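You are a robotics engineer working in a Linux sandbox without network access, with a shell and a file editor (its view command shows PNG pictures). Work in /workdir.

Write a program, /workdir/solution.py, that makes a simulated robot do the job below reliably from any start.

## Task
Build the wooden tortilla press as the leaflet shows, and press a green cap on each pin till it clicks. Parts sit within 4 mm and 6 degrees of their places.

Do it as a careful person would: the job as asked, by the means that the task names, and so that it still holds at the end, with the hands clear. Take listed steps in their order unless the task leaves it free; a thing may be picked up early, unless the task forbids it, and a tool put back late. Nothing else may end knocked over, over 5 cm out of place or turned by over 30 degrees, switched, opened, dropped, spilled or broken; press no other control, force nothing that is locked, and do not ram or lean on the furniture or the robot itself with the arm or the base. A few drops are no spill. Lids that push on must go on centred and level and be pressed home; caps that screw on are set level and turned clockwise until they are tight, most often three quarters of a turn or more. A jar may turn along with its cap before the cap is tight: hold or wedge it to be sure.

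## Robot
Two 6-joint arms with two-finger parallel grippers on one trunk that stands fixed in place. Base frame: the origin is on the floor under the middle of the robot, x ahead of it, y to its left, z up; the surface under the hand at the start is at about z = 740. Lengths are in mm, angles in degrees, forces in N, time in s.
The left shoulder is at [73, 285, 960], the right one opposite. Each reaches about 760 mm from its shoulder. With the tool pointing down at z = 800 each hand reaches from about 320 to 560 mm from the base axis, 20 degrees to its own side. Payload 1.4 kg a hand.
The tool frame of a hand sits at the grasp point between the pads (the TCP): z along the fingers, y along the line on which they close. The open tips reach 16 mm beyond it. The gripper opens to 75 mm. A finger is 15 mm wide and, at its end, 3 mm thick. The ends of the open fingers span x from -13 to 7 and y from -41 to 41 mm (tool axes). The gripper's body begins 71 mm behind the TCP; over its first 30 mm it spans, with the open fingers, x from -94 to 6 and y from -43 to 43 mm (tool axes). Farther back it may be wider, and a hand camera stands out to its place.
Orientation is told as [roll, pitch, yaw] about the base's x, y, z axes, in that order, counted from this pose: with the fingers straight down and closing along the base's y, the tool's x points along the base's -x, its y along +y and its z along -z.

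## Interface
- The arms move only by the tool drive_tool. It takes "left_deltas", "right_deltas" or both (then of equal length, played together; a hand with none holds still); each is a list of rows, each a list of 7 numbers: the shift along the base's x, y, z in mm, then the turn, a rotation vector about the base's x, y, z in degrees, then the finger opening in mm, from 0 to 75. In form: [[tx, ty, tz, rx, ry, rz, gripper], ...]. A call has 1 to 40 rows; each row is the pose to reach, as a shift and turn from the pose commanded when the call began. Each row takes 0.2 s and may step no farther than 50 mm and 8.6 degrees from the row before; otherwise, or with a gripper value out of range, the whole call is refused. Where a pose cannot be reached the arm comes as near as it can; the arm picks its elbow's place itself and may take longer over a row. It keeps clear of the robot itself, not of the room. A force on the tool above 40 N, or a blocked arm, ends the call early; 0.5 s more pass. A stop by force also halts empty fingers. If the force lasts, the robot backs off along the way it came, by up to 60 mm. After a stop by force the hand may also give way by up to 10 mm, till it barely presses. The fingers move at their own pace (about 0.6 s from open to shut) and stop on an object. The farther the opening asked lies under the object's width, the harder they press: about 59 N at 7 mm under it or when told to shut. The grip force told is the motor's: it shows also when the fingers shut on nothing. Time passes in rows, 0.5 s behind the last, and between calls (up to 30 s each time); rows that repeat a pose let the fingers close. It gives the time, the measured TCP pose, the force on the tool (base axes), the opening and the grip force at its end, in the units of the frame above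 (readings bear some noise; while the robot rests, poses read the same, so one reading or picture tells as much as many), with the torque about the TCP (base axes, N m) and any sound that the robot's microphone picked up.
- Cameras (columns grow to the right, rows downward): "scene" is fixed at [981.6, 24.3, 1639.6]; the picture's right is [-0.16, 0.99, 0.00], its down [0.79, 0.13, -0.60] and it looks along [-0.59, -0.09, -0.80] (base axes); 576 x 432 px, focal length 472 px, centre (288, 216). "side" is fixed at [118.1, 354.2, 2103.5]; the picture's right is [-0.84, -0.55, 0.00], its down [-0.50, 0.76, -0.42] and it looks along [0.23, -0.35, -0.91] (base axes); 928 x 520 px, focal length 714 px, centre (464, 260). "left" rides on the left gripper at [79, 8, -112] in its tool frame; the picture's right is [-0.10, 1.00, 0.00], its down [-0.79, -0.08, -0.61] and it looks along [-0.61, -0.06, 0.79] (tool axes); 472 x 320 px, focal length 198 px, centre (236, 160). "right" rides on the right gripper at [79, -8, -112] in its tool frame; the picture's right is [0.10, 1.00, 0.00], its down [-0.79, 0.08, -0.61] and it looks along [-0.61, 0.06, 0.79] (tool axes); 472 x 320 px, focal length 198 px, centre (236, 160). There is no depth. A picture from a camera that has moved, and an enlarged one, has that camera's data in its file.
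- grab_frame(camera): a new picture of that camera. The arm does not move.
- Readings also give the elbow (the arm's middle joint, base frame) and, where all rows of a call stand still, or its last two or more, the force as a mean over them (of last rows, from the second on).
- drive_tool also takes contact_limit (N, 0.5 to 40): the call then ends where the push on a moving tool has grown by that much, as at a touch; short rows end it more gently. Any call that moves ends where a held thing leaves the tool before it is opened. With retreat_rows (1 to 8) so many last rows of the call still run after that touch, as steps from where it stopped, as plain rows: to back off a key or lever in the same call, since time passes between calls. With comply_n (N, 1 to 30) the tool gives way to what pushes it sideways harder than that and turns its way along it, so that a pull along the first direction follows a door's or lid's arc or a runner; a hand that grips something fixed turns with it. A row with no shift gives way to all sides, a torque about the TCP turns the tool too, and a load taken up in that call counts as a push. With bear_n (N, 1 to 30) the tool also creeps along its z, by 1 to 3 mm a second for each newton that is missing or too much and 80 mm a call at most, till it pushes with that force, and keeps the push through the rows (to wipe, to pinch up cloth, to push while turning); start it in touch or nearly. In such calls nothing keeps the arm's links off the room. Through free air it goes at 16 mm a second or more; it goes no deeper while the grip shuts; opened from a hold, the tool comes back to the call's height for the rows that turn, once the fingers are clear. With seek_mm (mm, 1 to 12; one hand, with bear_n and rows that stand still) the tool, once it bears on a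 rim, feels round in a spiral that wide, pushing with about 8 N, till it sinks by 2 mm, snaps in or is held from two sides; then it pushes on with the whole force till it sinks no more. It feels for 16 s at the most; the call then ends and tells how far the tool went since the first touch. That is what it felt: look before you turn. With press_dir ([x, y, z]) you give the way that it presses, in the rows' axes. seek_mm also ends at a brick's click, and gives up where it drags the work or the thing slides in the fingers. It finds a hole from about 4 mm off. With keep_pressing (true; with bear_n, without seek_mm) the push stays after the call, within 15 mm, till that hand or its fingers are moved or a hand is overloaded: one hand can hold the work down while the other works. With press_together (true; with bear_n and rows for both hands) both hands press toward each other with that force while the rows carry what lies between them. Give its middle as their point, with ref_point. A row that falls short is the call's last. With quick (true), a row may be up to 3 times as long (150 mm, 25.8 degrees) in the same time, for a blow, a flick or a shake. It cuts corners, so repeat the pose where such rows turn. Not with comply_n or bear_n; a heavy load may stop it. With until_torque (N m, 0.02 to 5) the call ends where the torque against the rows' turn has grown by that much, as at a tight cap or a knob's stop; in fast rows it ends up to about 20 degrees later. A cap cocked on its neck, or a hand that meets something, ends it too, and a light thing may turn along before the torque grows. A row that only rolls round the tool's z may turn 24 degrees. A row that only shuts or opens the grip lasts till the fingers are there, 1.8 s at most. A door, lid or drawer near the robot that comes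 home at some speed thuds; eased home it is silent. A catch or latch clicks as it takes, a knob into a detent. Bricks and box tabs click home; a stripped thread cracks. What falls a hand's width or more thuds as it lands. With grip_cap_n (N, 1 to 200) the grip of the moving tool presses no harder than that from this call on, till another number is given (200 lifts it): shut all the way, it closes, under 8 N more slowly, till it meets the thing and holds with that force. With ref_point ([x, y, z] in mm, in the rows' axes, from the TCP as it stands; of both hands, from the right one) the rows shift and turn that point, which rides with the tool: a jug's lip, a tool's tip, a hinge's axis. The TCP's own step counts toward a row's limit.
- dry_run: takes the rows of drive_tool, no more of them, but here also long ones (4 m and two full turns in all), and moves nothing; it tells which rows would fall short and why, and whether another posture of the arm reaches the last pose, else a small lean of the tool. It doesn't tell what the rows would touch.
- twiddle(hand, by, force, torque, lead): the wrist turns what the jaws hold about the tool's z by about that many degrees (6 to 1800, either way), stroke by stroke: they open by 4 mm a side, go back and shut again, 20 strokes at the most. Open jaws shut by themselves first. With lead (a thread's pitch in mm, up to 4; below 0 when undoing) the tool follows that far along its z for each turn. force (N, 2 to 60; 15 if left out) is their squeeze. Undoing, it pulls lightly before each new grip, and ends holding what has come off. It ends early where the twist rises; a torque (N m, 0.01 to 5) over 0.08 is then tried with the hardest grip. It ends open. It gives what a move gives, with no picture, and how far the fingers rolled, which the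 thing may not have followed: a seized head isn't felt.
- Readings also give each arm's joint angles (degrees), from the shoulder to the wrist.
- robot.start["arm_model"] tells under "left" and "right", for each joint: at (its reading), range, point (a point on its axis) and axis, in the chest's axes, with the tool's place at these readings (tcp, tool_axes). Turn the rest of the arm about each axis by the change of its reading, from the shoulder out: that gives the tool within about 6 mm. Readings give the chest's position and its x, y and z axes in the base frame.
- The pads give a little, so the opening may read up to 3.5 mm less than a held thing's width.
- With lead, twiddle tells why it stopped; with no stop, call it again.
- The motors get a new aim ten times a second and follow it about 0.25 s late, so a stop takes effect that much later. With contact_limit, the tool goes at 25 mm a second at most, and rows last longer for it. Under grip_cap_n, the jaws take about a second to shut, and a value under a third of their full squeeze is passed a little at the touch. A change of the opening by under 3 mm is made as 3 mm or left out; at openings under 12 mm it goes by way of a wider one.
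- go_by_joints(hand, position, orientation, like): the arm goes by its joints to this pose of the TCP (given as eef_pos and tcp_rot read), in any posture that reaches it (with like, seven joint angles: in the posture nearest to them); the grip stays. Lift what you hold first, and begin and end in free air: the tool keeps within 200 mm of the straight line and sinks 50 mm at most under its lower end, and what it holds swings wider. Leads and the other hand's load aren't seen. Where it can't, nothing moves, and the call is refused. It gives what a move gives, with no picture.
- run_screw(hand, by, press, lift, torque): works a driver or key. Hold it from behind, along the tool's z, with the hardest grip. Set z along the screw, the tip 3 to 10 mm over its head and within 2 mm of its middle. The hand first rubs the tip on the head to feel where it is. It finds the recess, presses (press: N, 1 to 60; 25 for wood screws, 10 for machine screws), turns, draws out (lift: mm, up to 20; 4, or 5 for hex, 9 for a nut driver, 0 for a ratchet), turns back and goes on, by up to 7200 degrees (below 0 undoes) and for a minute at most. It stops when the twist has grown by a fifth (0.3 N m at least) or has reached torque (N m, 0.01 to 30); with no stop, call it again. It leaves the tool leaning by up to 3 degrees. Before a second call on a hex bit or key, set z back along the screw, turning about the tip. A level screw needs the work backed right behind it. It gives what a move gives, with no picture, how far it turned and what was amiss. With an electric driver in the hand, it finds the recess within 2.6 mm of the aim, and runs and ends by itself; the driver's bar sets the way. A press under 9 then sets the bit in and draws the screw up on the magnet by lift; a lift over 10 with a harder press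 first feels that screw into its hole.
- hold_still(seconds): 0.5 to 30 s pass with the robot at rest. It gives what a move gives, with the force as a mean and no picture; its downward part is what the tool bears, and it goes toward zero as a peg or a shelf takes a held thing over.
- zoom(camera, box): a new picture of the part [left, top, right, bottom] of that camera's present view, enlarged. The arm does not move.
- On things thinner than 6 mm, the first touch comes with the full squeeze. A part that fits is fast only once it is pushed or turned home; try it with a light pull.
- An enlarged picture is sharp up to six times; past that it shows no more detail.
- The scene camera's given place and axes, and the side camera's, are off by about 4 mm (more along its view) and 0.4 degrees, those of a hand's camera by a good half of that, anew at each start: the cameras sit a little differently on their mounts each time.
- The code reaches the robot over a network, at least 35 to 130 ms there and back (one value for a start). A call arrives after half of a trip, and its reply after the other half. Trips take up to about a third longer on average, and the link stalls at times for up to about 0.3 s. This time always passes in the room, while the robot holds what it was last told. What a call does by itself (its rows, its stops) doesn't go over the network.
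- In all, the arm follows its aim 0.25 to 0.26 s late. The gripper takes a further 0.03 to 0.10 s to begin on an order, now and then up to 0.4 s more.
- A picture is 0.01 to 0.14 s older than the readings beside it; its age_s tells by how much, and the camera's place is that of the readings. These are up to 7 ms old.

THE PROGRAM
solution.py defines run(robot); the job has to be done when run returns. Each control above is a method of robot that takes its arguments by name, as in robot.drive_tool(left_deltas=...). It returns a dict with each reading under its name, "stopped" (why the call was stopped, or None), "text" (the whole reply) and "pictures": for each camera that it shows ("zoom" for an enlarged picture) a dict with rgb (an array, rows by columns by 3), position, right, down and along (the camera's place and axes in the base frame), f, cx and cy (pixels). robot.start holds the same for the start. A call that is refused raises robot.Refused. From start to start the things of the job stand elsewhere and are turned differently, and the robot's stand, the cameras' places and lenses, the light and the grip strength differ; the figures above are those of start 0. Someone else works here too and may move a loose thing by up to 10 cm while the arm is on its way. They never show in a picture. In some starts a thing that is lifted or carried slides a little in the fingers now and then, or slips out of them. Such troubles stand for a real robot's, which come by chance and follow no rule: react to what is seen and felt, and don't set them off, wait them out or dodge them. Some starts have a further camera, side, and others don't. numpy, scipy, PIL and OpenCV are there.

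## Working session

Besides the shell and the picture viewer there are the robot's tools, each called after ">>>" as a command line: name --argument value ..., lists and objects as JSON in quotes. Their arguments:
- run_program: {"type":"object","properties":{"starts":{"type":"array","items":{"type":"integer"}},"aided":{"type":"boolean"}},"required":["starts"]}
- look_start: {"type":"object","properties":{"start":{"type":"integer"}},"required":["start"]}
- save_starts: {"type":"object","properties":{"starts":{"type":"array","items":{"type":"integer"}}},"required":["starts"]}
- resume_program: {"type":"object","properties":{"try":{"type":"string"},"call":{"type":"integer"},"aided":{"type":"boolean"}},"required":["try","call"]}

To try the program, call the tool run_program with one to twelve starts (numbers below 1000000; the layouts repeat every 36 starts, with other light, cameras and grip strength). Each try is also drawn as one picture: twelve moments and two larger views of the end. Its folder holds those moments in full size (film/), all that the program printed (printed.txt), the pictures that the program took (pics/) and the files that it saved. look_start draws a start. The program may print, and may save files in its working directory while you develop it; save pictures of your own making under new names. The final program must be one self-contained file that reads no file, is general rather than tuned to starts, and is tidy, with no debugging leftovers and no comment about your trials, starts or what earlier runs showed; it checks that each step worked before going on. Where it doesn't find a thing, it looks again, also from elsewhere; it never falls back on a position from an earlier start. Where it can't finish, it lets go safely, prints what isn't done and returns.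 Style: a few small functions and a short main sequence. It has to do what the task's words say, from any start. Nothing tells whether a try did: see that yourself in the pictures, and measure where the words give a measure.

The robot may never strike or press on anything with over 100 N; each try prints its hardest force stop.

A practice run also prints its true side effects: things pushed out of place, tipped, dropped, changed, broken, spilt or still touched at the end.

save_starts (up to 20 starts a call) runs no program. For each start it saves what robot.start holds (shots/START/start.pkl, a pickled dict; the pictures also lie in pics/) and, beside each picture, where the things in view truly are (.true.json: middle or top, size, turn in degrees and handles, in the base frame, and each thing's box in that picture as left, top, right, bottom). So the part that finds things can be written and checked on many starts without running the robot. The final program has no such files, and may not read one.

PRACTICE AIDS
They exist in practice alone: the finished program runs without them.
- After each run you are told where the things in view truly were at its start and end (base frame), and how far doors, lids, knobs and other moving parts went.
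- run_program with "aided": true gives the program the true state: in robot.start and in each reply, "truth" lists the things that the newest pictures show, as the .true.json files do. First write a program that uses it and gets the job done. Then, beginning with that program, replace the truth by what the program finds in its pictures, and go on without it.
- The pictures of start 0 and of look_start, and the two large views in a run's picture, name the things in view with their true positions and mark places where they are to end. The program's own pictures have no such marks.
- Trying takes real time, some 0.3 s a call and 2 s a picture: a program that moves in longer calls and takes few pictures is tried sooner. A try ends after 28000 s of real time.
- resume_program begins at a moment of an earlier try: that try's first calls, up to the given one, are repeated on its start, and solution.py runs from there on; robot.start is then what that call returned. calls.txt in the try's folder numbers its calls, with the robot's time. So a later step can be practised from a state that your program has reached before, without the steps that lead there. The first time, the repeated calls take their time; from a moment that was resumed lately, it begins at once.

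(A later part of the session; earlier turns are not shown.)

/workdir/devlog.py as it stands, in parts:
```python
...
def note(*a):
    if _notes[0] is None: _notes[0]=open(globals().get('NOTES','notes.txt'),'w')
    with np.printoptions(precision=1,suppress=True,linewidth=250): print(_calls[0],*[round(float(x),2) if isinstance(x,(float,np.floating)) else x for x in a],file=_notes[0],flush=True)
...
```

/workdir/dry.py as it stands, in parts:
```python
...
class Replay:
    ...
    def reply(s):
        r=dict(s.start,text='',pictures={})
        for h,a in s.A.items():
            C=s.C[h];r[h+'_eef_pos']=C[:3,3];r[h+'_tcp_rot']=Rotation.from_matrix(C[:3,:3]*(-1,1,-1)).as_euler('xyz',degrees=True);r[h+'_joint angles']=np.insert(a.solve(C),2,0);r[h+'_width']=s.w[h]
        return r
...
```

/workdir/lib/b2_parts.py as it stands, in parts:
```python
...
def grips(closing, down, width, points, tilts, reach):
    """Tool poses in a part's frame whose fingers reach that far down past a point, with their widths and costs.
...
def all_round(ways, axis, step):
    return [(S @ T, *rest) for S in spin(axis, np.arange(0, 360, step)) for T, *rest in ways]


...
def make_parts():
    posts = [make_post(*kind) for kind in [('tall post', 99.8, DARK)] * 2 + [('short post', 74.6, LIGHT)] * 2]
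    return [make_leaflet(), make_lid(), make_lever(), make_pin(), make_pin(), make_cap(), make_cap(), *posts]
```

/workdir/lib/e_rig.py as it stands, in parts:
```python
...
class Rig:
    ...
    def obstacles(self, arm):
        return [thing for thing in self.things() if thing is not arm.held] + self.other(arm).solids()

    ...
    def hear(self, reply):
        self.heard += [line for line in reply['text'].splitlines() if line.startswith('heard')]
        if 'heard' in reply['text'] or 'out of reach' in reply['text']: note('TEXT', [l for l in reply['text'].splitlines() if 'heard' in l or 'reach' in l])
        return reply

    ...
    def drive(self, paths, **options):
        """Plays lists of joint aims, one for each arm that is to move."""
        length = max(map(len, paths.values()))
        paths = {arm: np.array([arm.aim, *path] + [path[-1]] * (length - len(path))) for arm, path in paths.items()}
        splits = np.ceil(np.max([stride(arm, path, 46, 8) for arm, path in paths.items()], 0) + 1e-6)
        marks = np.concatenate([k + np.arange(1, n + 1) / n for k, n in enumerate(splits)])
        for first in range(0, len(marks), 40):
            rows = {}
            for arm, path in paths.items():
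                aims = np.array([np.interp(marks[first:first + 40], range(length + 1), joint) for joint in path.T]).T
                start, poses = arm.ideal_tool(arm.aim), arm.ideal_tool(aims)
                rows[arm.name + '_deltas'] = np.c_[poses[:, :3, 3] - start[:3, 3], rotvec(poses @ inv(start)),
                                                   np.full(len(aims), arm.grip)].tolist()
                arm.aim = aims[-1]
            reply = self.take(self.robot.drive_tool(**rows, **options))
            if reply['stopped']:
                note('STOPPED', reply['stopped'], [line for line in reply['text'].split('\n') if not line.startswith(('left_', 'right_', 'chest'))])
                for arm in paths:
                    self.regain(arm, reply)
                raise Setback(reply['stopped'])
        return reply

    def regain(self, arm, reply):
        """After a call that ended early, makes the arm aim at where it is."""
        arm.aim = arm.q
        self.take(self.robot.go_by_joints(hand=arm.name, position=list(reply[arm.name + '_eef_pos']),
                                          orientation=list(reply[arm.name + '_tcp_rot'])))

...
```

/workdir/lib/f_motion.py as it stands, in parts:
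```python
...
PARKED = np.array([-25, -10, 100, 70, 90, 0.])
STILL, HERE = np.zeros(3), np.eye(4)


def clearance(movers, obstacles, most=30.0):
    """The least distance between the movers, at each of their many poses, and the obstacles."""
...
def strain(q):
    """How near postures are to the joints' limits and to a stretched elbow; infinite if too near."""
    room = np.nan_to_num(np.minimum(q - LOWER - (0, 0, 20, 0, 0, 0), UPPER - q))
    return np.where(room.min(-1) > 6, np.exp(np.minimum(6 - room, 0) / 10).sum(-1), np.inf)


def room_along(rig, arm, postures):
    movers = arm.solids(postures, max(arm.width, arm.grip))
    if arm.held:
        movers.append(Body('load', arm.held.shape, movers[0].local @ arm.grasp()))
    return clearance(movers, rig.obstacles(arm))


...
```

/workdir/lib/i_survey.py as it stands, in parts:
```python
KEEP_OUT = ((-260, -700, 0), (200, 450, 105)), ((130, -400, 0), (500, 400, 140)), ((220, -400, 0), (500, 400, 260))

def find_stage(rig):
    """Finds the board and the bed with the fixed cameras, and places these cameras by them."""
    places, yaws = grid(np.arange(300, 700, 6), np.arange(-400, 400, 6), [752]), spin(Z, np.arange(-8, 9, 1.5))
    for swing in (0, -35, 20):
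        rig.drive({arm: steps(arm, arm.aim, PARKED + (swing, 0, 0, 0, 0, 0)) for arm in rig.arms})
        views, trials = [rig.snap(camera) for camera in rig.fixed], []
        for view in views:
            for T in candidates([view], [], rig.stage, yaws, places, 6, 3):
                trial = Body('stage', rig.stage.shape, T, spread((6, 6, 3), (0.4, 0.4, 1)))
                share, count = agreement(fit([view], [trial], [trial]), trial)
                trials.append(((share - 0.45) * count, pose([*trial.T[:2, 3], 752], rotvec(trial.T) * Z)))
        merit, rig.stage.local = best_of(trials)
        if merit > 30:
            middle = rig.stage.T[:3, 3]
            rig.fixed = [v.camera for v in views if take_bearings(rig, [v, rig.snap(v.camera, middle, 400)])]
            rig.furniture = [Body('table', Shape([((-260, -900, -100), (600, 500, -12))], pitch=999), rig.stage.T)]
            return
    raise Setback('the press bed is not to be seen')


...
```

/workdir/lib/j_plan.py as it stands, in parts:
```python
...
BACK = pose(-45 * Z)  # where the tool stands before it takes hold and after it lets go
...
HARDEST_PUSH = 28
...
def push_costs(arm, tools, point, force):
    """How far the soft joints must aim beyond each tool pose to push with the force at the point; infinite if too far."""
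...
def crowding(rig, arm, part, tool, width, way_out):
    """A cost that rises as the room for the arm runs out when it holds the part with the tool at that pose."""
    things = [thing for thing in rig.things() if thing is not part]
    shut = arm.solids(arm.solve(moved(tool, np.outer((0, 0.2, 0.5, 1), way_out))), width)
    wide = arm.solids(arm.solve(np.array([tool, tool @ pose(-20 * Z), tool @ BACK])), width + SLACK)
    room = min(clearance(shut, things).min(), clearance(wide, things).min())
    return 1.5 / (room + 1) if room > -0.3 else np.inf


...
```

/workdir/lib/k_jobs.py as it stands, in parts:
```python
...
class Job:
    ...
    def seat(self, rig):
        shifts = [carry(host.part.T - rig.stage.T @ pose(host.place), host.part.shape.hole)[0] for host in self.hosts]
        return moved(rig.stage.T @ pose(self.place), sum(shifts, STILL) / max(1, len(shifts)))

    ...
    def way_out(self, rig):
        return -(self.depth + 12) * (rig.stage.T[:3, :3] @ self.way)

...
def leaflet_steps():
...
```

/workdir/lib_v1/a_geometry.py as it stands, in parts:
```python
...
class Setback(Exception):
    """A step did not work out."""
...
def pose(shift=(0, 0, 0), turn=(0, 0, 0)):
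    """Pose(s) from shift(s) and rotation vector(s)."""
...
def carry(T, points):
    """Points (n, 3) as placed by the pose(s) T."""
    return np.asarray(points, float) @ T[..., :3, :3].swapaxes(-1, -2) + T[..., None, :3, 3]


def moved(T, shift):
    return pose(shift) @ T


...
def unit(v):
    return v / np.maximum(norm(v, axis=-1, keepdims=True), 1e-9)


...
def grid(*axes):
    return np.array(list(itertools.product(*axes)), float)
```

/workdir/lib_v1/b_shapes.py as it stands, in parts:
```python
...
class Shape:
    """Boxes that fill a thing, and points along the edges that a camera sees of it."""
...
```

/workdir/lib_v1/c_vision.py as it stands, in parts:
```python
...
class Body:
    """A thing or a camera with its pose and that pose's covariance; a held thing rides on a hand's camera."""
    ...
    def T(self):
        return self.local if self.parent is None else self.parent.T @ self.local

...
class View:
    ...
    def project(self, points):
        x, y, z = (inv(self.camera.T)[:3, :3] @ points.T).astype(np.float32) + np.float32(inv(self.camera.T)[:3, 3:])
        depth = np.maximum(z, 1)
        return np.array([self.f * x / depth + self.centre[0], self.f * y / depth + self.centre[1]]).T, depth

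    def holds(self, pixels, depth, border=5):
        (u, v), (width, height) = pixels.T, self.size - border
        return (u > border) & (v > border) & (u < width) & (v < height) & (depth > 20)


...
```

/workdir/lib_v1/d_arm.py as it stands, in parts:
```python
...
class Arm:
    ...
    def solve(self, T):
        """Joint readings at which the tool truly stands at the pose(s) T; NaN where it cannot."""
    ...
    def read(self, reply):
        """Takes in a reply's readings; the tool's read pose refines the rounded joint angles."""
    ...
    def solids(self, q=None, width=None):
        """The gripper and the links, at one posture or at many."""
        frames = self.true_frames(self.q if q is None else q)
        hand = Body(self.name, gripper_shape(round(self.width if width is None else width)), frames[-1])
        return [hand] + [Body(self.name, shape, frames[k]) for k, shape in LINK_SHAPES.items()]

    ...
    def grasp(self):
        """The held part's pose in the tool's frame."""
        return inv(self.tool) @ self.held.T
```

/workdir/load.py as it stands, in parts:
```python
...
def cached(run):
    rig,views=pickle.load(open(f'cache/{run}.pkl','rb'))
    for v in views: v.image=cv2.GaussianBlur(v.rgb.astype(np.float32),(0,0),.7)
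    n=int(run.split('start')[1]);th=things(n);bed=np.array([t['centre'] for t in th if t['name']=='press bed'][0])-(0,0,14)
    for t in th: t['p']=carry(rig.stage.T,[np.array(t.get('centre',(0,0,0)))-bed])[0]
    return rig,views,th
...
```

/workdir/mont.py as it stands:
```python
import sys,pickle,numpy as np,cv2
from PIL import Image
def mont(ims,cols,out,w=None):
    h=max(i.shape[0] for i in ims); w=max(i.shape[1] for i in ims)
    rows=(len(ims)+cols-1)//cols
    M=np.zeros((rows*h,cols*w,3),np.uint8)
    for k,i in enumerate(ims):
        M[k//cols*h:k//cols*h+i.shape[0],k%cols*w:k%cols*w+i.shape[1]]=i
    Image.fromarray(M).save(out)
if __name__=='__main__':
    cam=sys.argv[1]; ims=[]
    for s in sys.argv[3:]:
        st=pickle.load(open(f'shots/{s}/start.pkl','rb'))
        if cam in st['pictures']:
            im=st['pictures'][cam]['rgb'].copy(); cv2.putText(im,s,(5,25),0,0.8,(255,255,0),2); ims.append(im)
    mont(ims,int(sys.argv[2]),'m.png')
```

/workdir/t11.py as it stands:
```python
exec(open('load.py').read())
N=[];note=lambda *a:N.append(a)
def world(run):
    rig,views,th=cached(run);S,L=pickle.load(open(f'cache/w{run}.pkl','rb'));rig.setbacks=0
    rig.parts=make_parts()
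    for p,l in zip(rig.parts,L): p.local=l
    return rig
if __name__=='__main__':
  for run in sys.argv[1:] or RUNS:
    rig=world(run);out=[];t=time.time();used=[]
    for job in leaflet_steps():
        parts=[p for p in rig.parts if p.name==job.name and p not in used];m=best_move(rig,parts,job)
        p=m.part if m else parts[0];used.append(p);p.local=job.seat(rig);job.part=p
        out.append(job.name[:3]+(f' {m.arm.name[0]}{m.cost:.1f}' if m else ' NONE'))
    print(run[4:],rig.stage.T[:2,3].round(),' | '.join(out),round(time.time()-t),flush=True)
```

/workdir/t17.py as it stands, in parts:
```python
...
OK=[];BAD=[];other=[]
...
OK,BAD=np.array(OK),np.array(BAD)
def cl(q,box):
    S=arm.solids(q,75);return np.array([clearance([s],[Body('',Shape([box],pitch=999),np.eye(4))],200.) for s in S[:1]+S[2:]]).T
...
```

View /workdir/m.png

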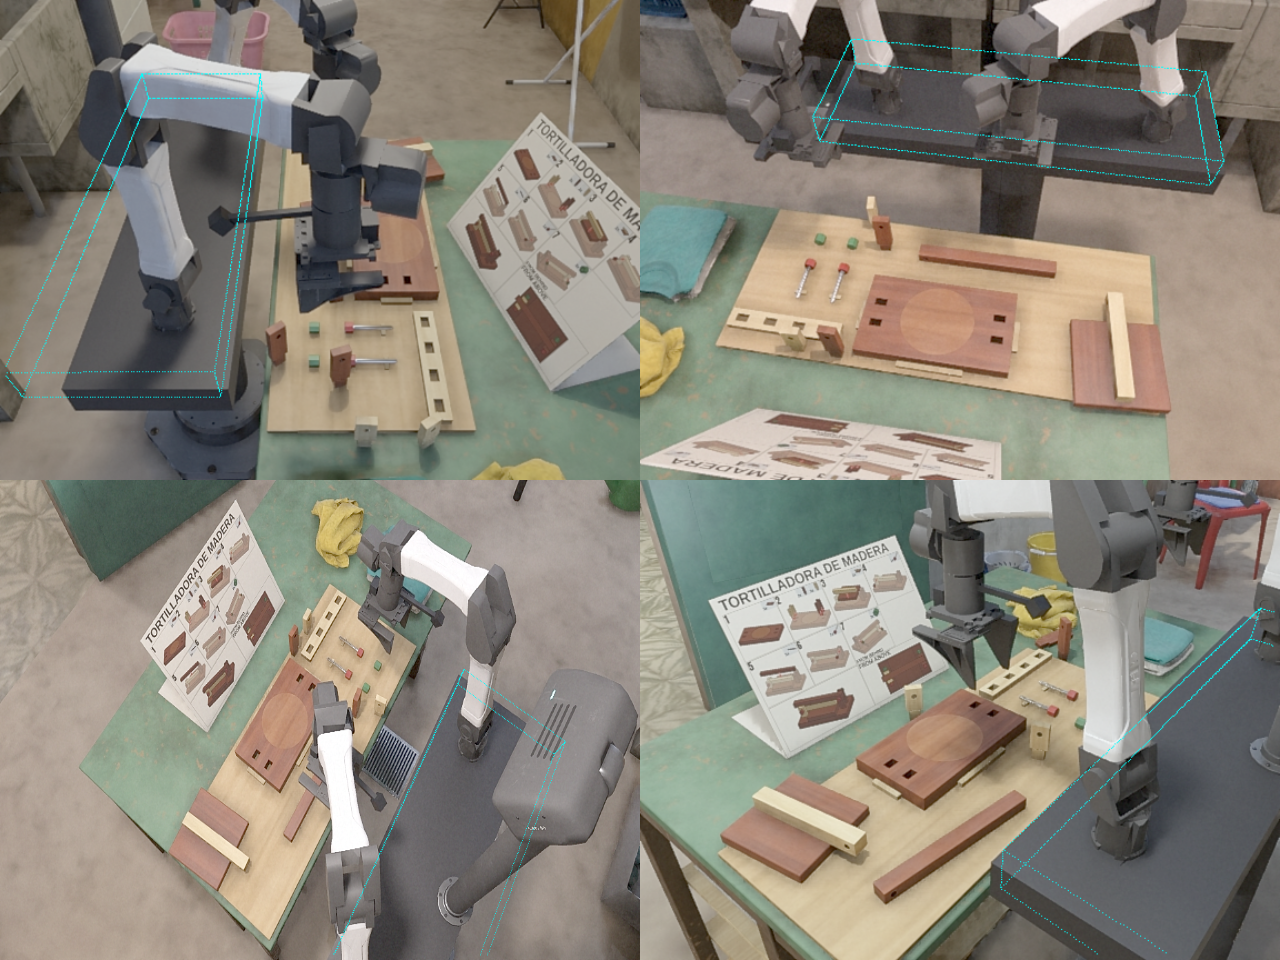

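```bash
cd /workdir && python3 - <<'E'
exec(open('t17.py').read().split('res=[]')[0])
box=((-95,-440,853),(160,440,893))
a,b=cl(OK,box),cl(BAD,box)
print('OK min per solid',np.percentile(a,[0,1,3,10],axis=0).round())
base=((20,-340,893),(100,-260,1000))
c=cl(BAD,base);print('OK base',np.percentile(cl(OK,base),[0,1,3,10],axis=0).round())
def own(q):
    S=arm.solids(q,75);return np.array([[clearance([Body('',s.shape,inv(S[1].local)@s.local)],[Body('',S[1].shape,np.eye(4))],200.) for s in (S[0],S[3],S[4])]])[0].T
d=own(BAD);print('OK upper',np.percentile(own(OK),[0,1,3,10],axis=0).round())
print('BAD w/o camera',np.sort(b[:,:3].min(1)).round())
print('BAD all',np.sort(np.c_[b,c,d].min(1)).round())
for q,x,y,z in zip(BAD,b,c,d):
    if x[:3].min()>12: print(q.round(),x.round(),y.round(),z.round())
E
```

```text
OK min per solid [[-20. -17. -20. -20.]
 [-19. -12. -17. -20.]
 [-12.   4.  -7. -16.]
 [  4.  32.  22.  13.]]
OK base [[ -5. -15.   2.  -9.]
 [ 16.  -7.  24.  -1.]
 [ 37.   7.  33.  11.]
 [ 65.  32.  50.  37.]]
OK upper [[-17. -12. -34.]
 [ -6.  15. -22.]
 [ 20.  26. -11.]
 [ 53.  52.  15.]]
BAD w/o camera [-20. -20. -20. -20. -20. -20. -20. -20. -20. -19. -19. -19. -19. -19. -19. -19. -18. -18. -18. -18. -18. -17. -17. -17. -16. -16. -16. -15. -15. -15. -15. -15. -15. -14. -14. -14. -13. -13. -13.
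 -12. -12. -12. -11. -11. -10. -10. -10. -10.  -9.  -9.  -7.  -7.  -7.  -6.  -6.  -5.  -5.  -5.  -4.  -4.  -3.  -2.  -1.   0.   1.   1.   1.   2.   2.   2.   2.   2.   3.   4.   4.   4.   6.   6.
   6.   6.   7.   7.   8.  10.  10.  11.  11.  11.  12.  13.  15.  16.  17.  17.  17.  23.  24.  25.  26.  28.  29.  31.  31.  31.  33.  35.  37.  41.  43.  45.  47.  48.  49.  57.]
BAD all [-29. -28. -27. -27. -22. -20. -20. -20. -20. -20. -20. -20. -20. -20. -20. -20. -20. -20. -20. -20. -20. -20. -19. -19. -19. -19. -19. -19. -19. -19. -19. -19. -19. -19. -18. -18. -18. -18. -18.
 -18. -18. -18. -17. -17. -17. -17. -16. -16. -16. -16. -15. -15. -15. -15. -15. -15. -15. -15. -14. -14. -14. -14. -14. -14. -14. -13. -13. -13. -13. -13. -13. -13. -12. -12. -11. -11. -10. -10.
 -10.  -9.  -9.  -7.  -7.  -6.  -6.  -5.  -5.  -5.  -5.  -4.  -4.  -3.  -2.  -1.  -1.   0.   1.   1.   2.   2.   2.   3.   3.   6.   7.   8.  10.  10.  11.  11.  12.  16.  17.  24.]
[ 50. -20. 137.  59. 137.  26.] [ 43. 157. 146.  69.] [69. 68. 46. -6.] [ 60.  69. -14.]
[-39. -23. 135.  67.  46. -27.] [ 47. 174. 166.  92.] [73. 77. 59. -7.] [ 52.  66. -19.]
[-27.  28. 128.  51.  47. -52.] [ 70.  65.  48. -15.] [130.  84. 108.  45.] [104. 115.  79.]
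[ 17. -21. 135.  78. 142.  51.] [ 45. 167. 148.  74.] [ 46.  76.  66. -12.] [ 29.  53. -28.]
[-12. -16. 146.  37.  84.  13.] [ 41. 114.  88.  40.] [100.  57.  64.  16.] [ 69.  68. -13.]
[-28.  20. 139.  39.  43. -37.] [ 58.  39.  25. -19.] [118.  63.  77.  20.] [85. 91. 34.]
[-14.  40. 135.  20. 149.  24.] [35. 60. 62. 16.] [106. 107. 122.  58.] [147. 123.  96.]
[ 11.  -5. 138.  55. 132.  14.] [ 49. 112.  98.  68.] [109.  68.  81.  13.] [ 66.  69. -15.]
[-35.  -9. 139.  79.  52.   7.] [ 17. 120.  86. 120.] [20. 64. 40. 42.] [-13.  38. -22.]
[ 63.   0. 144.  73. 160. 102.] [ 31.  84.  40. -20.] [47. 51. 33. 28.] [18. 27. 29.]
[-12. -13. 142.  50.  60.  11.] [ 26. 119. 106.  85.] [86. 62. 68.  5.] [ 46.  61. -18.]
[ 61.  23. 119.  11. 115.  56.] [ 61.  69.  28. -20.] [200.  89. 180. 200.] [200. 150. 200.]
[ 61.  39.  98.  30. 109.  51.] [ 77.  44.  37. -13.] [200. 109. 200. 200.] [200. 157. 200.]
[-31.  57. 114.  68.  47. -39.] [ 57.  76.  61. -14.] [112. 116. 121.  47.] [115. 128.  67.]
[ 15.  18. 148.  25. 134.  70.] [22. 38. 17. 24.] [82. 52. 77. 69.] [80. 71. 91.]
[-17. -17. 141.  47.  93.   2.] [ 31. 135. 115.  70.] [86. 64. 62.  1.] [ 70.  71. -13.]
[ -9.  22. 149. -11. 129. -21.] [95. 29. 53. -5.] [155.  61. 113.  54.] [166.  83.  71.]
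[-52.  -9. 158.  -9.  69.   2.] [ 38.  71.  23. -19.] [102.  18.  47.  44.] [126.  56.  52.]
[ 11.  26. 157. -32.  36.  -1.] [51. 24. 28. 30.] [112.  35.  83.  73.] [141.  57.  87.]
[ 50.  -9. 136.  62. 127.  21.] [ 13. 132. 111.  82.] [64. 68. 55. -7.] [ 55.  69. -16.]
[-32.  15. 139.  39.  50. -45.] [ 52.  55.  33. -18.] [112.  60.  75.  31.] [84. 92. 47.]
[-45.  -4. 153.  30.  44. -21.] [ 15.  72.  42. -20.] [ 75.  33.  39. -13.] [47. 46. -3.]
[  6.  31. 166. -72. 154. -28.] [76. 16. 19. 11.] [136.  -1.  48.  60.] [117.  35.  74.]
[-31.   5. 151.  37.  49. -35.] [ 17.  60.  29. -20.] [76. 32. 40. -4.] [33. 42.  1.]
[-16.  50. 125.  54.  86.  -6.] [31. 80. 57.  3.] [ 81. 127. 117.  47.] [132. 120.  40.]
```

```bash
cd /workdir && cat > t18.py <<'E'
exec(open('load.py').read())
ims=[]
for run in('015_start45','015_start47','015_start75'):
    rig,views,th=cached(run);S=rig.stage.T
    P=grid(np.arange(320,-260,-1.5),np.arange(-330,-720,-1.5),[10]);shape=(len(np.arange(320,-260,-1.5)),-1)
    sc=[]
    for v in views:
        u,d=v.project(carry(S,P));e=v.camera.T[:3,3]-carry(S,[(50,-500,0)])[0];sc.append(v.holds(u,d).mean()*unit(e)[2]**3)
    for k in np.argsort(sc)[::-1][:2]:
        v=views[k];u,d=v.project(carry(S,P));im=cv2.remap(v.rgb,np.float32(u[:,0].reshape(shape)),np.float32(u[:,1].reshape(shape)),1)
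        for x in range(-200,301,100): cv2.line(im,(0,int((320-x)/1.5)),(400,int((320-x)/1.5)),(255,255,255));cv2.putText(im,str(x),(0,int((320-x)/1.5)),0,.4,(255,0,0))
        for y in range(-400,-701,-100): cv2.line(im,(int((-330-y)/1.5),0),(int((-330-y)/1.5),400),(255,255,255))
        ims.append(im)
cv2.imwrite('m.png',np.vstack([np.hstack(ims[:3]),np.hstack(ims[3:])])[...,::-1])
E
python3 t18.py
```

```text
(no output)
```

View /workdir/m.png

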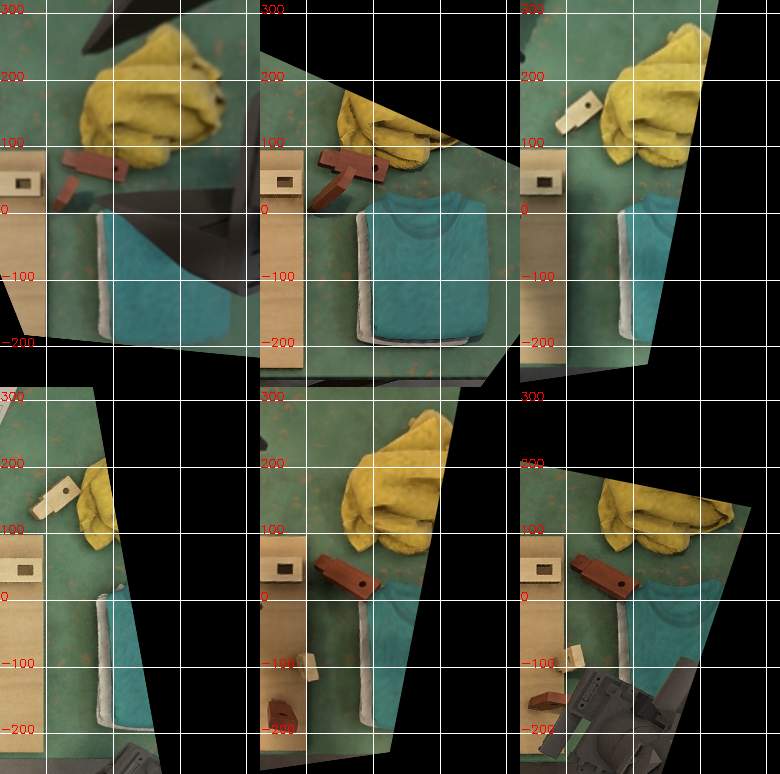

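```bash
cd /workdir && cat > ed.py <<'E'
def sub(f,a,b,n=1):
    f='/workdir/lib/'+f if not f.startswith('/') else f
    import glob;f=glob.glob(f+'*')[0]
    s=open(f).read();assert a in s,(f,a);open(f,'w').write(s.replace(a,b,n))
E
python3 - <<'E'
from ed import sub
sub('f_m','''def room_along(rig, arm, postures):
    movers = arm.solids(postures, max(arm.width, arm.grip))
    if arm.held:
        movers.append(Body('load', arm.held.shape, movers[0].local @ arm.grasp()))
    return clearance(movers, rig.obstacles(arm))
''','''def room_from_robot(solids):
    """The room that the hand and the forearm have beyond the distance that the robot keeps from itself."""
    hand, upper_arm, forearm, wrist, camera = solids
    folded = [Body('', body.shape, inv(upper_arm.local) @ body.local) for body in (hand, camera)]
    return np.minimum(clearance([hand, forearm, wrist, camera], [TRUNK], 42.0),
                      clearance(folded, [Body('', upper_arm.shape, HERE)], 42.0)) - 12


def room_along(rig, arm, postures):
    solids = arm.solids(postures, max(arm.width, arm.grip))
    load = [Body('load', arm.held.shape, solids[0].local @ arm.grasp())] if arm.held else []
    room = np.minimum(clearance(solids + load, rig.obstacles(arm)), room_from_robot(solids))
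    return np.minimum(room, clearance(load, [TRUNK])) if load else room
''')
sub('f_m',"STILL, HERE = np.zeros(3), np.eye(4)\n","""STILL, HERE = np.zeros(3), np.eye(4)
TRUNK = Body('trunk', Shape([((-95, -440, 853), (160, 440, 893))] + [((20, y - 40, 893), (100, y + 40, 1000)) for y in (-300, 300)],
                            pitch=999), HERE)
""")
sub('j_p',"room = min(clearance(shut, things).min(), clearance(wide, things).min())","room = min(np.minimum(clearance(solids, things), room_from_robot(solids)).min() for solids in (shut, wide))")
sub('i_s',"rig.furniture = [Body('table', Shape([((-260, -900, -100), (600, 500, -12))], pitch=999), rig.stage.T)]","rig.furniture = [Body('table', Shape([TABLE, *LAUNDRY], pitch=999), rig.stage.T)]")
sub('i_s',"KEEP_OUT =","TABLE = (-260, -900, -100), (600, 500, -12)\nLAUNDRY = ((-200, -700, -12), (22, -478, 32)), ((100, -700, -12), (280, -475, 42))\nKEEP_OUT =")
sub('e_r',"""            if reply['stopped']:
                note('STOPPED', reply['stopped'], [line for line in reply['text'].split('\\n') if not line.startswith(('left_', 'right_', 'chest'))])
                for arm in paths:
                    self.regain(arm, reply)
                raise Setback(reply['stopped'])
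""","""            if reply['stopped'] or 'out of reach' in reply['text']:
                note('STOPPED', reply['stopped'], [line for line in reply['text'].split('\\n') if not line.startswith(('left_', 'right_', 'chest'))])
                for arm in paths:
                    self.regain(arm, reply)
                raise Setback(reply['stopped'] or 'a move fell short')
""")
sub('e_r',"""if 'heard' in reply['text'] or 'out of reach' in reply['text']: note('TEXT', [l for l in reply['text'].splitlines() if 'heard' in l or 'reach' in l])""","""if 'heard' in reply['text']: note('TEXT', [l for l in reply['text'].splitlines() if 'heard' in l])""")
sub('/workdir/t11.py',"    rig.parts=make_parts()\n","    rig.parts=make_parts();rig.keep_out=[];rig.furniture=[Body('table', Shape([TABLE, *LAUNDRY], pitch=999), rig.stage.T)]\n")
E
grep -v 'step\|lined' runs/022_start36/notes.txt | tail -32 | cut -c1-160 | head -18; grep -v 'step\|lined' runs/022_start38/notes.txt | grep -A9 'JOB cap' | head -14 | cut -c1-160; grep -c step runs/022_start3[68]/notes.txt; grep 'lined\|JOB' runs/022_start36/notes.txt | cut -c1-110 | head -40
```

```text
473   arrive [ 1.2 -0.7  0.1  0.4  0.2  0.1]
474   width 19.2
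477   confirm pin 0.87 96 [ 1.3  0.3  0.1  1.3  0.1 -0.2] [0.9 0.2 0.5 0.8 0.9 0.3]
477 plan pin 3.33 [(0, 1, 112), (24, 1, 112)] 2
482   confirm pin 0.84 190 [-1.4  0.6  0.1  0.1  0.4  0.7] [0.2 0.1 0.1 0.7 0.2 0.1]
487   confirm pin 0.86 202 [ 1.  -0.1 -0.   0.1 -0.5 -0.1] [0.2 0.1 0.1 0.6 0.2 0.1]
506   confirm pin 0.89 207 [-0.4  0.   0.4 -0.3 -0.9 -0. ] [0.1 0.1 0.2 0.7 0.2 0.1]
506   miss pin [-0.8 -0.2 -0.6  0.  -0.7  0.5]
507 CHECKPOINT pin 619.3
507 JOB cap (40.2, 112, 61.3) 0
507 plan cap 11.0 [(0, 1, 4), (268, 1, 4), (268, 0, 11), (14, 0, 11)] 61
507 plan cap 10.93 [(0, 1, 4), (267, 1, 4), (267, 0, 11), (14, 0, 11)] 73
510   confirm cap 0.89 183 [-0.1 -0.3 -0.4  0.  -0.1  0.1] [0.4 0.2 0.5 0.8 0.5 0.5]
512   arrive [-0.8 -0.1  1.1 -0.2 -0.4  0.1]
513   width 19.7
516   confirm cap 0.89 175 [ 0.6  0.3  1.2 -0.3 -0.   0.1] [0.3 0.1 0.3 0.6 0.5 0.4]
516 SETBACK no way to take the cap
516 JOB cap (40.2, 112, 61.3) 1
535 JOB cap (40.2, 112, 61.3) 0
535 plan cap 9.18 [(0, 1, 11), (3, 1, 11)] 62
535 plan cap 9.19 [(0, 1, 123), (11, 1, 123)] 62
535 plan cap 9.18 [(0, 1, 11), (3, 1, 11)] 62
535 plan cap 9.19 [(0, 1, 123), (11, 1, 123)] 62
539   confirm cap 0.86 270 [-0.7  0.3  0.1  0.6 -1.2  0.5] [0.1 0.1 0.1 0.6 0.4 0.3]
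540   arrive [-1.1  0.7  0.1 -0.5  0.  -0.1]
541   width 19.5
544   confirm cap 0.88 179 [ 1.3  0.4  0.1 -0.3  0.1  0.8] [0.3 0.1 0.3 0.6 0.5 0.4]
544 plan cap 7.51 [(0, 1, 224), (3, 1, 224)] 4
--
545 JOB cap (40.2, 112, 61.3) 1
545 plan cap 7.55 [(0, 1, 224), (3, 1, 224)] 4
546 SETBACK no way to back the pin
runs/022_start36/notes.txt:67
runs/022_start38/notes.txt:62
62 JOB tall post (21.8, -112, 54.1) 0
84   lined up True [ 0.1 -0.1 27.4 -0.1 -0.5 -0.6] [ 0. -0.  0.]
94 JOB short post (21.8, 112, 41.5) 0
113   lined up True [-0.5 -0.5 26.5 -0.6  0.5 -0.2] [ 0. -0.  0.]
123   lined up True [ 0.   0.3 27.5 -0.4  0.2  0.6] [-0.1  0.1  0. ]
132   lined up True [ 0.3 -0.2 25.6  0.4 -0.2 -0. ] [0.8 0.2 0. ]
141   lined up True [-0.4  0.9 25.4  0.5 -1.   0.7] [-0.5  0.5  0. ]
157   lined up False [ 0.1 -0.3  3.6 -0.1  1.3 -0. ] [ 0.4 -0.2  0. ]
165 JOB tall post (-21.8, -112, 54.1) 0
189   lined up True [ 0.6 -0.5 26.1 -0.2  0.  -0.1] [ 0. -0.  0.]
201 JOB short post (-21.8, 112, 41.5) 0
227   lined up False [-0.1 -0.4 25.3  0.1 -0.3  0. ] [ 0. -0.  0.]
235   lined up True [-0.2  0.2 26.6  0.2  0.2 -0.4] [0.  0.2 0. ]
248   lined up False [ 0.1 -0.2 22.5  0.5  0.2 -0.7] [-0.2  0.5  0. ]
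259   lined up True [-0.1 -0.2 22.1  0.3  0.2 -0.4] [-0.6 -0.  -0. ]
268 JOB lid (0, 0, 28) 0
285   lined up True [ 0.3  0.3 31.1  0.3 -0.1  0.1] [ 0. -0.  0.]
297 JOB pin (-0.8, 112, 61.3) 0
326   lined up False [-73.1   0.9   0.4   0.9  -0.    0.4] [0. 0. 0.]
345 JOB lever (0, 11.5, 86) 0
370   lined up False [ 0.5  0.  32.4 -0.3  0.2 -0.4] [ 0. -0.  0.]
386   lined up False [ 0.3  0.8 21.4  0.3  0.3  0.1] [-0.3 -0.2 -0. ]
395   lined up True [-0.2  0.3 18.6 -0.1 -0.   0.1] [-0.1  0.1  0. ]
408   lined up False [ 0.3  1.9 11.7  0.5  0.1  0.1] [-0.2  0.6  0. ]
414   lined up True [-0.5 -1.6  8.   0.   0.2  0.1] [-0.9 -1.7 -0. ]
421 JOB lever (0, 11.5, 86) 1
454   lined up True [-0.2 -0.3 31.4 -0.2 -0.1 -0.3] [ 0. -0.  0.]
466 JOB pin (-0.8, -112, 86.3) 0
487   lined up True [-74.4   0.3  -0.1   0.1  -0.5   0. ] [0. 0. 0.]
507 JOB cap (40.2, 112, 61.3) 0
516 JOB cap (40.2, 112, 61.3) 1
516 JOB cap (40.2, 112, 61.3) 2
516 JOB cap (40.2, 112, 61.3) 3
516 JOB cap (40.2, 112, 61.3) 4
516 JOB cap (40.2, 112, 61.3) 5
516 JOB cap (40.2, 112, 61.3) 6
516 JOB cap (40.2, 112, 61.3) 7
```

```bash
cd /workdir && awk '$1>=345 && $1<=466' runs/022_start36/notes.txt | cut -c1-130; awk '$1>=105 && $1<=165' runs/022_start36/notes.txt | cut -c1-130
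```

```text
345 CHECKPOINT pin 438.0
345 JOB lever (0, 11.5, 86) 0
345 plan lever 4.19 [(0, 1, 34), (1, 1, 34)] 2
349   confirm lever 0.89 303 [-0.  -0.1 -0.3 -0.1 -0.4  0. ] [0.1 0.2 0.4 0.2 0.8 0.1]
351   arrive [ 0.1  0.1 -0.7  0.2  0.5 -0.3]
352   width 27.6
355   confirm lever 0.89 150 [ 0.   0.1  0.9  0.3  0.  -0.1] [0.2 2.6 0.2 0.2 1.  0.1]
355 plan lever 3.67 [(0, 1, 108), (1, 1, 108)] 2
359   confirm lever 0.88 281 [-0.4  0.1 -0.1  0.   2.   0.1] [0.2 0.5 0.2 0.1 0.6 0.1]
363   confirm lever 0.87 254 [ 0.1  0.6  0.1 -0.   0.  -0. ] [0.2 0.4 0.2 0.1 0.5 0.1]
370   lined up False [ 0.5  0.  32.4 -0.3  0.2 -0.4] [ 0. -0.  0.]
371     step [ 1.  -0.3 29.  -0.3 -0.  -0.5]
372     step [ 1.9  1.6 22.7 -0.1 -0.5 -0.3]
373     step [ 2.3  0.4 18.2 -0.2 -0.7 -0.1]
374     step [ 3.4  0.7 16.   0.  -0.9 -0.1]
375     step [ 3.8  1.5 15.6  0.1 -1.1 -0. ]
379   confirm lever 0.5 237 [-0.4 -0.4  3.1 -0.4 -0.8  0.1] [0.2 0.5 0.4 0.2 0.4 0.1]
379   again lever 0.87 231 [ 0.1  0.7 -0.5 -6.5  0.8 -0.4] [0.5 0.8 0.4 0.5 0.4 0.4 0.8 0.4 0.4 0.6 0.6 0.8 0.6]
386   lined up False [ 0.3  0.8 21.4  0.3  0.3  0.1] [-0.3 -0.2 -0. ]
387     step [ 2.   2.1 16.5  0.4 -0.6  0.2]
388     step [ 1.8  2.3 15.7  0.4 -0.5  0.2]
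392   confirm lever 0.61 189 [ 0.1 -0.4  0.5  0.7 -0.2  0.1] [0.2 0.4 0.2 0.1 0.3 0.1]
392   again lever 0.85 122 [-0.1 -0.7  5.  -4.6  0.5 -0.3] [0.6 0.5 0.6 0.7 0.6 0.6 0.6 0.9 0.6 0.8 0.6 0.6 0.5]
395   lined up True [-0.2  0.3 18.6 -0.1 -0.   0.1] [-0.1  0.1  0. ]
396     step [-0.1  3.1 10.7  1.2  0.1  0.5]
397     step [ 1.1  5.7  6.5  2.  -0.1  0.7]
401   confirm lever 0.89 85 [ 0.1  0.2 -0.7 -0.3 -0.1 -0.1] [0.3 0.5 0.2 0.1 0.4 0.2]
408   lined up False [ 0.3  1.9 11.7  0.5  0.1  0.1] [-0.2  0.6  0. ]
409     step [0.7 4.3 5.1 2.1 0.  0.5]
413   confirm lever 0.9 84 [ 0.1 -0.7 -0.5 -0.2 -0.2  0. ] [0.4 0.6 0.2 0.1 0.4 0.2]
414   lined up True [-0.5 -1.6  8.   0.   0.2  0.1] [-0.9 -1.7 -0. ]
415     step [-1.4  1.8  0.7  1.4  0.9  0.1]
421   confirm lever 0.83 349 [-1.1 -0.4 -1.6  0.1 -1.5  0.8] [0.2 0.2 0.3 0.1 0.8 0.1]
421   miss lever [-1.9  1.   2.9  1.6 -0.7  0.7]
421 JOB lever (0, 11.5, 86) 1
426   confirm lever 0.87 385 [ 1.   0.3 -3.5 -1.4  0.  -0.5] [0.2 0.2 0.4 0.1 0.9 0.1]
426   miss lever [-0.8  1.4 -0.6  0.2 -0.7  0.2]
426 plan lever 4.6 [(0, 0, 26), (1, 0, 26)] 4
432   confirm lever 0.89 578 [-0.1  0.1  0.4 -0.1  0.4 -0.1] [0.1 0.2 0.2 0.1 0.4 0.1]
434   arrive [ 0.9  1.  -1.  -0.3  0.   0.1]
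435   width 27.6
440   confirm lever 0.87 562 [-1.   0.4  0.8 -0.   0.7 -0.2] [0.2 0.1 0.2 0.1 0.3 0.1]
440 plan lever 3.49 [(0, 0, 108), (1, 0, 108)] 2
445   confirm lever 0.84 667 [ 0.1 -0.  -0.1 -0.   0.8  0. ] [0.1 0.1 0.1 0.  0.3 0. ]
450   confirm lever 0.85 688 [ 0.1  0.1  0.1 -0.  -0.  -0. ] [0.1 0.1 0.1 0.  0.2 0.1]
454   lined up True [-0.2 -0.3 31.4 -0.2 -0.1 -0.3] [ 0. -0.  0.]
455     step [-0.2 -0.9 26.6 -0.1  0.  -0.4]
456     step [-1.8  0.4 16.   0.3  0.7 -0.1]
457     step [-1.9  0.   5.4  0.1  0.4 -0.1]
458     step [-0.3 -0.1 -0.1 -0.1  0.3  0. ]
465   confirm lever 0.89 565 [ 0.5 -0.2 -0.5 -0.  -0.5  0. ] [0.1 0.2 0.2 0.1 0.4 0.1]
465   miss lever [ 0.4 -0.2  0.2 -0.1 -0.1  0.1]
466 CHECKPOINT lever 570.1
466 JOB pin (-0.8, -112, 86.3) 0
466 plan pin 4.16 [(0, 1, 5), (1, 1, 5)] 32
107   confirm short post 0.85 257 [-0.4 -0.1  0.   0.3  1.1 -0.7] [0.2 0.1 0.1 0.1 0.3 0.4]
111   confirm short post 0.85 262 [-0.3 -0.  -0.  -0.3  0.5  0.1] [0.2 0.1 0.1 0.1 0.3 0.3]
113   lined up True [-0.5 -0.5 26.5 -0.6  0.5 -0.2] [ 0. -0.  0.]
114     step [ 2.6  1.7 24.3 -0.2 -0.  -0.2]
115     step [ 2.9  1.3 23.9 -0.2 -0.  -0.2]
119   confirm short post 0.86 228 [-0.1  0.   0.  -0.1  0.3  0.2] [0.2 0.1 0.1 0.1 0.3 0.3]
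123   lined up True [ 0.   0.3 27.5 -0.4  0.2  0.6] [-0.1  0.1  0. ]
124     step [ 2.1  1.7 24.2 -0.2 -0.1  0.7]
125     step [ 1.8  2.1 23.8 -0.2 -0.   0.7]
129   confirm short post 0.86 212 [-0.   0.1  0.   0.2 -0.1  0.3] [0.2 0.1 0.1 0.1 0.3 0.3]
132   lined up True [ 0.3 -0.2 25.6  0.4 -0.2 -0. ] [0.8 0.2 0. ]
133     step [ 0.3  0.  24.   0.3 -0.1  0.1]
137   confirm short post 0.84 256 [ 0.2  0.4 -2.1  0.9 -1.1  0.3] [0.2 0.1 0.1 0.1 0.2 0.3]
141   lined up True [-0.4  0.9 25.4  0.5 -1.   0.7] [-0.5  0.5  0. ]
142     step [ 0.5 -0.6 20.5  0.8 -0.9 -0.7]
143     step [ 0.1  0.1 13.6  0.2 -0.3 -0.2]
144     step [ 0.5 -0.2  7.6 -0.1 -0.2  0. ]
145     step [ 0.4  0.3  2.9 -0.  -0.2 -0. ]
146     step [ 0.5  0.4  2.5 -0.  -0.2 -0. ]
150   confirm short post 0.87 191 [ 0.   0.  -0.5 -0.1  1.4 -0. ] [0.2 0.1 0.1 0.2 0.5 0.4]
157   lined up False [ 0.1 -0.3  3.6 -0.1  1.3 -0. ] [ 0.4 -0.2  0. ]
158     step [-1.9  0.5 -1.1 -0.3  0.3  0.1]
164   confirm short post 0.88 244 [ 1.2 -1.1  1.   0.1 -0.4 -0.8] [0.1 0.1 0.1 0.2 0.3 0.4]
164   miss short post [ 0.1 -0.3  0.1  0.  -0.3 -0.9]
165 CHECKPOINT short post 224.6
165 JOB tall post (-21.8, -112, 54.1) 0
165 plan tall post 3.35 [(0, 1, 35), (1, 1, 35)] 2
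```

```bash
cd /workdir && cat > t19.py <<'E'
exec(open('t11.py').read().split("if __name__")[0])
rig=world('015_start40');S0=rig.stage.T.copy()
for bx,by in [(542,-95),(492,-45),(442,-45),(542,5),(442,5),(492,55),(542,55),(492,155),(442,205),(542,205),(442,-95)]:
    rig=world('015_start40');D=pose((bx-S0[0,3],by-S0[1,3],0));rig.stage.local=D@rig.stage.local;rig.furniture[0].local=D@rig.furniture[0].local
    for p in rig.parts: p.local=D@p.local
    jobs=leaflet_steps();used=[]
    for job in jobs[:8]:
        p=[p for p in rig.parts if p.name==job.name and p not in used][0];used.append(p);p.local=job.seat(rig);job.part=p
    out=[]
    for job in jobs[8:]:
        pin=job.hosts[0].part;cap=[p for p in rig.parts if p.name=='cap'][0]
        for arm in rig.arms:
            ways=all_round(grips(Y, X, 20, [-44 * X], range(-60, 61, 10), 12), X, 22.5);holds=np.array([g for g,_,_ in ways]);tools=pin.T@holds
            costs = push_costs(arm, tools, pin.T[:3, 3], HARDEST_PUSH * X) + strain(arm.solve(tools)) + strain(arm.solve(tools @ BACK))
            ok=[(costs[k]+c,k) for k in np.flatnonzero(np.isfinite(costs)) if (c:=crowding(rig,arm,pin,tools[k],20,STILL))<1]
            b=f'{min(ok)[0]:.1f}({len(ok)}/{np.isfinite(costs).sum()})' if ok else f'NONE({np.isfinite(costs).sum()})'
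            seats=job.seats(rig,cap);tools=(seats[:,None]@cap.grips[:28]).reshape(-1,4,4)
            costs=push_costs(arm,tools,seats[0,:3,3],-HARDEST_PUSH*X)+sum(strain(arm.solve(T)) for T in(tools,tools@BACK,moved(tools,job.way_out(rig))))/2
            ok=[(costs[k]+c,k) for k in np.flatnonzero(np.isfinite(costs)) if (c:=crowding(rig,arm,cap,tools[k],20,job.way_out(rig)))<9]
            out.append(f"{arm.name[0]}: brace {b} cap "+(f'{min(ok)[0]:.1f}({len(ok)})' if ok else 'NONE'))
    print(bx,by,' | '.join(out),flush=True)
E
python3 t19.py
```

```text
542 -95 l: brace 2.8(38/70) cap 3.2(8) | r: brace 2.4(30/70) cap NONE | l: brace 3.5(34/112) cap NONE | r: brace 2.6(54/60) cap 2.6(16)
492 -45 l: brace 2.7(32/58) cap 2.9(13) | r: brace 2.6(26/78) cap NONE | l: brace 3.0(26/96) cap 5.4(1) | r: brace 2.4(48/56) cap 2.6(18)
442 -45 l: brace 2.8(24/54) cap 2.8(17) | r: brace 2.7(20/60) cap 3.9(5) | l: brace 3.1(22/94) cap 3.9(7) | r: brace 2.4(36/52) cap 2.7(24)
542 5 l: brace 3.1(36/60) cap 2.8(9) | r: brace 3.2(18/96) cap NONE | l: brace 2.5(46/102) cap 5.4(1) | r: brace 2.2(56/62) cap 2.8(16)
442 5 l: brace 2.9(24/48) cap 2.7(17) | r: brace 2.9(18/90) cap NONE | l: brace 2.8(26/88) cap 3.4(8) | r: brace 2.3(34/50) cap 2.6(24)
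492 55 l: brace 3.3(32/52) cap 2.7(11) | r: brace 3.3(12/94) cap NONE | l: brace 2.4(38/86) cap 3.3(8) | r: brace 2.2(50/62) cap 2.8(18)
542 55 l: brace 3.4(34/56) cap 2.6(9) | r: brace 3.5(10/96) cap NONE | l: brace 2.2(50/90) cap 5.1(1) | r: brace 2.1(58/70) cap 3.0(15)
492 155 l: brace 3.1(34/48) cap 2.7(13) | r: brace 4.5(2/82) cap NONE | l: brace 2.2(46/62) cap 2.8(13) | r: brace 2.3(42/72) cap 3.3(16)
442 205 l: brace 2.6(28/42) cap 3.2(13) | r: brace NONE(58) cap NONE | l: brace 2.3(34/56) cap 2.6(17) | r: brace 2.6(26/86) cap 3.4(19)
542 205 l: brace 2.8(38/52) cap 3.1(5) | r: brace NONE(22) cap NONE | l: brace 2.2(54/66) cap 3.0(9) | r: brace 2.4(54/96) cap 4.0(9)
442 -95 l: brace 2.6(28/54) cap 2.9(15) | r: brace 2.6(24/54) cap 3.7(5) | l: brace 3.5(18/96) cap 5.6(1) | r: brace 2.7(34/48) cap 2.6(20)
```

```bash
cd /workdir && cat > t20.py <<'E'
exec(open('t11.py').read().split("if __name__")[0])
rig=world('015_start40');S0=rig.stage.T.copy()
for bx,by in [(492,-45),(542,55),(542,105),(492,155),(542,155),(442,205),(492,205),(542,205),(442,255)]:
    rig=world('015_start40');D=pose((bx-S0[0,3],by-S0[1,3],0));rig.stage.local=D@rig.stage.local;rig.furniture[0].local=D@rig.furniture[0].local
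    for p in rig.parts: p.local=D@p.local
    jobs=leaflet_steps();used=[]
    for job in jobs[:8]:
        p=[p for p in rig.parts if p.name==job.name and p not in used][0];used.append(p);p.local=job.seat(rig);job.part=p
    rig.parts=[p for p in rig.parts if p.name!='cap']
    out=[];pin=jobs[8].hosts[0].part;arm=rig.right
    for ways in (grips(Y, X, 20, [-44 * X], range(-60, 61, 10), 12),grips(Y,-Z,20,[-39*X],range(-40,41,10),7.5),grips(Y,-Z,20,[-41*X],range(-40,41,10),5)):
        ways=all_round(ways,X,10);holds=np.array([g for g,_,_ in ways]);tools=pin.T@holds
        costs = push_costs(arm, tools, pin.T[:3, 3], HARDEST_PUSH * X) + strain(arm.solve(tools)) + strain(arm.solve(tools @ BACK))
        ok=[(costs[k]+c,k) for k in np.flatnonzero(np.isfinite(costs)) if (c:=crowding(rig,arm,pin,tools[k],20,STILL))<2]
        out.append(f'{min(ok)[0]:.1f}({len(ok)}/{np.isfinite(costs).sum()}/{np.isfinite(strain(arm.solve(tools))).sum()}) z{tools[min(ok)[1]][:3,2]} y{tools[min(ok)[1]][:3,1]} {arm.solve(tools[min(ok)[1]]).round()}' if ok else f'NONE({np.isfinite(costs).sum()}/{np.isfinite(strain(arm.solve(tools))).sum()})')
    print(bx,by,'\n   '.join(out),flush=True)
E
python3 t20.py
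```

```text
492 -45 2.6(58/174/198) z[ 0.87 -0.25 -0.43] y[ 0.    0.87 -0.5 ] [ 60.  57.  73.  22. 151.  27.]
   4.9(7/56/62) z[ 0.64 -0.13 -0.75] y[ 0.    0.98 -0.17] [ 53.  54.  66.  38. 127.  42.]
   3.9(12/57/62) z[ 0.64 -0.13 -0.75] y[ 0.    0.98 -0.17] [ 53.  53.  66.  39. 127.  42.]
542 55 3.5(26/226/274) z[ 0.87 -0.   -0.5 ] y[0. 1. 0.] [ 58.  68.  51.  17. 137.  38.]
   5.9(4/48/58) z[ 0.64  0.26 -0.72] y[0.   0.94 0.34] [ 50.  61.  56.  20. 109.  50.]
   4.8(6/48/58) z[ 0.64  0.26 -0.72] y[0.   0.94 0.34] [ 50.  61.  57.  20. 109.  50.]
542 105 4.1(16/210/238) z[ 0.87  0.17 -0.47] y[0.   0.94 0.34] [ 58.  69.  52.   5. 131.  50.]
   6.1(2/46/58) z[ 0.64  0.49 -0.59] y[0.   0.77 0.64] [ 50.  62.  65.  -2. 100.  60.]
   5.0(3/50/62) z[ 0.64  0.49 -0.59] y[0.   0.77 0.64] [ 50.  61.  66.  -2. 101.  60.]
492 155 4.7(12/176/212) z[ 0.77  0.32 -0.56] y[0.   0.87 0.5 ] [ 62.  70.  48.  11. 122.  61.]
   6.2(2/55/73) z[ 0.64  0.49 -0.59] y[0.   0.77 0.64] [ 57.  65.  59.   2. 106.  64.]
   5.1(4/56/73) z[ 0.64  0.49 -0.59] y[0.   0.77 0.64] [ 57.  64.  60.   2. 106.  65.]
542 155 5.7(4/142/150) z[ 0.64  0.49 -0.59] y[0.   0.77 0.64] [ 54.  76.  38.  12. 104.  62.]
   6.7(1/46/50) z[ 0.64  0.49 -0.59] y[0.   0.77 0.64] [ 53.  75.  37.  12. 103.  62.]
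   5.6(1/47/52) z[ 0.64  0.49 -0.59] y[0.   0.77 0.64] [ 53.  74.  40.  11. 103.  62.]
442 205 5.4(4/120/136) z[ 0.64  0.49 -0.59] y[0.   0.77 0.64] [ 65.  72.  45.  11. 112.  69.]
   6.5(2/61/78) z[ 0.64  0.49 -0.59] y[0.   0.77 0.64] [ 64.  71.  45.  11. 112.  69.]
   5.3(5/61/79) z[ 0.64  0.49 -0.59] y[0.   0.77 0.64] [ 64.  70.  47.  10. 112.  69.]
492 205 NONE(94/94)
   NONE(49/49)
   8.8(1/50/50) z[ 0.17  0.75 -0.63] y[-0.   -0.64 -0.77] [  58.   77.   37.   15.   76. -111.]
542 205 NONE(42/42)
   NONE(19/19)
   NONE(22/22)
442 255 NONE(40/40)
   NONE(28/28)
   NONE(36/36)
```

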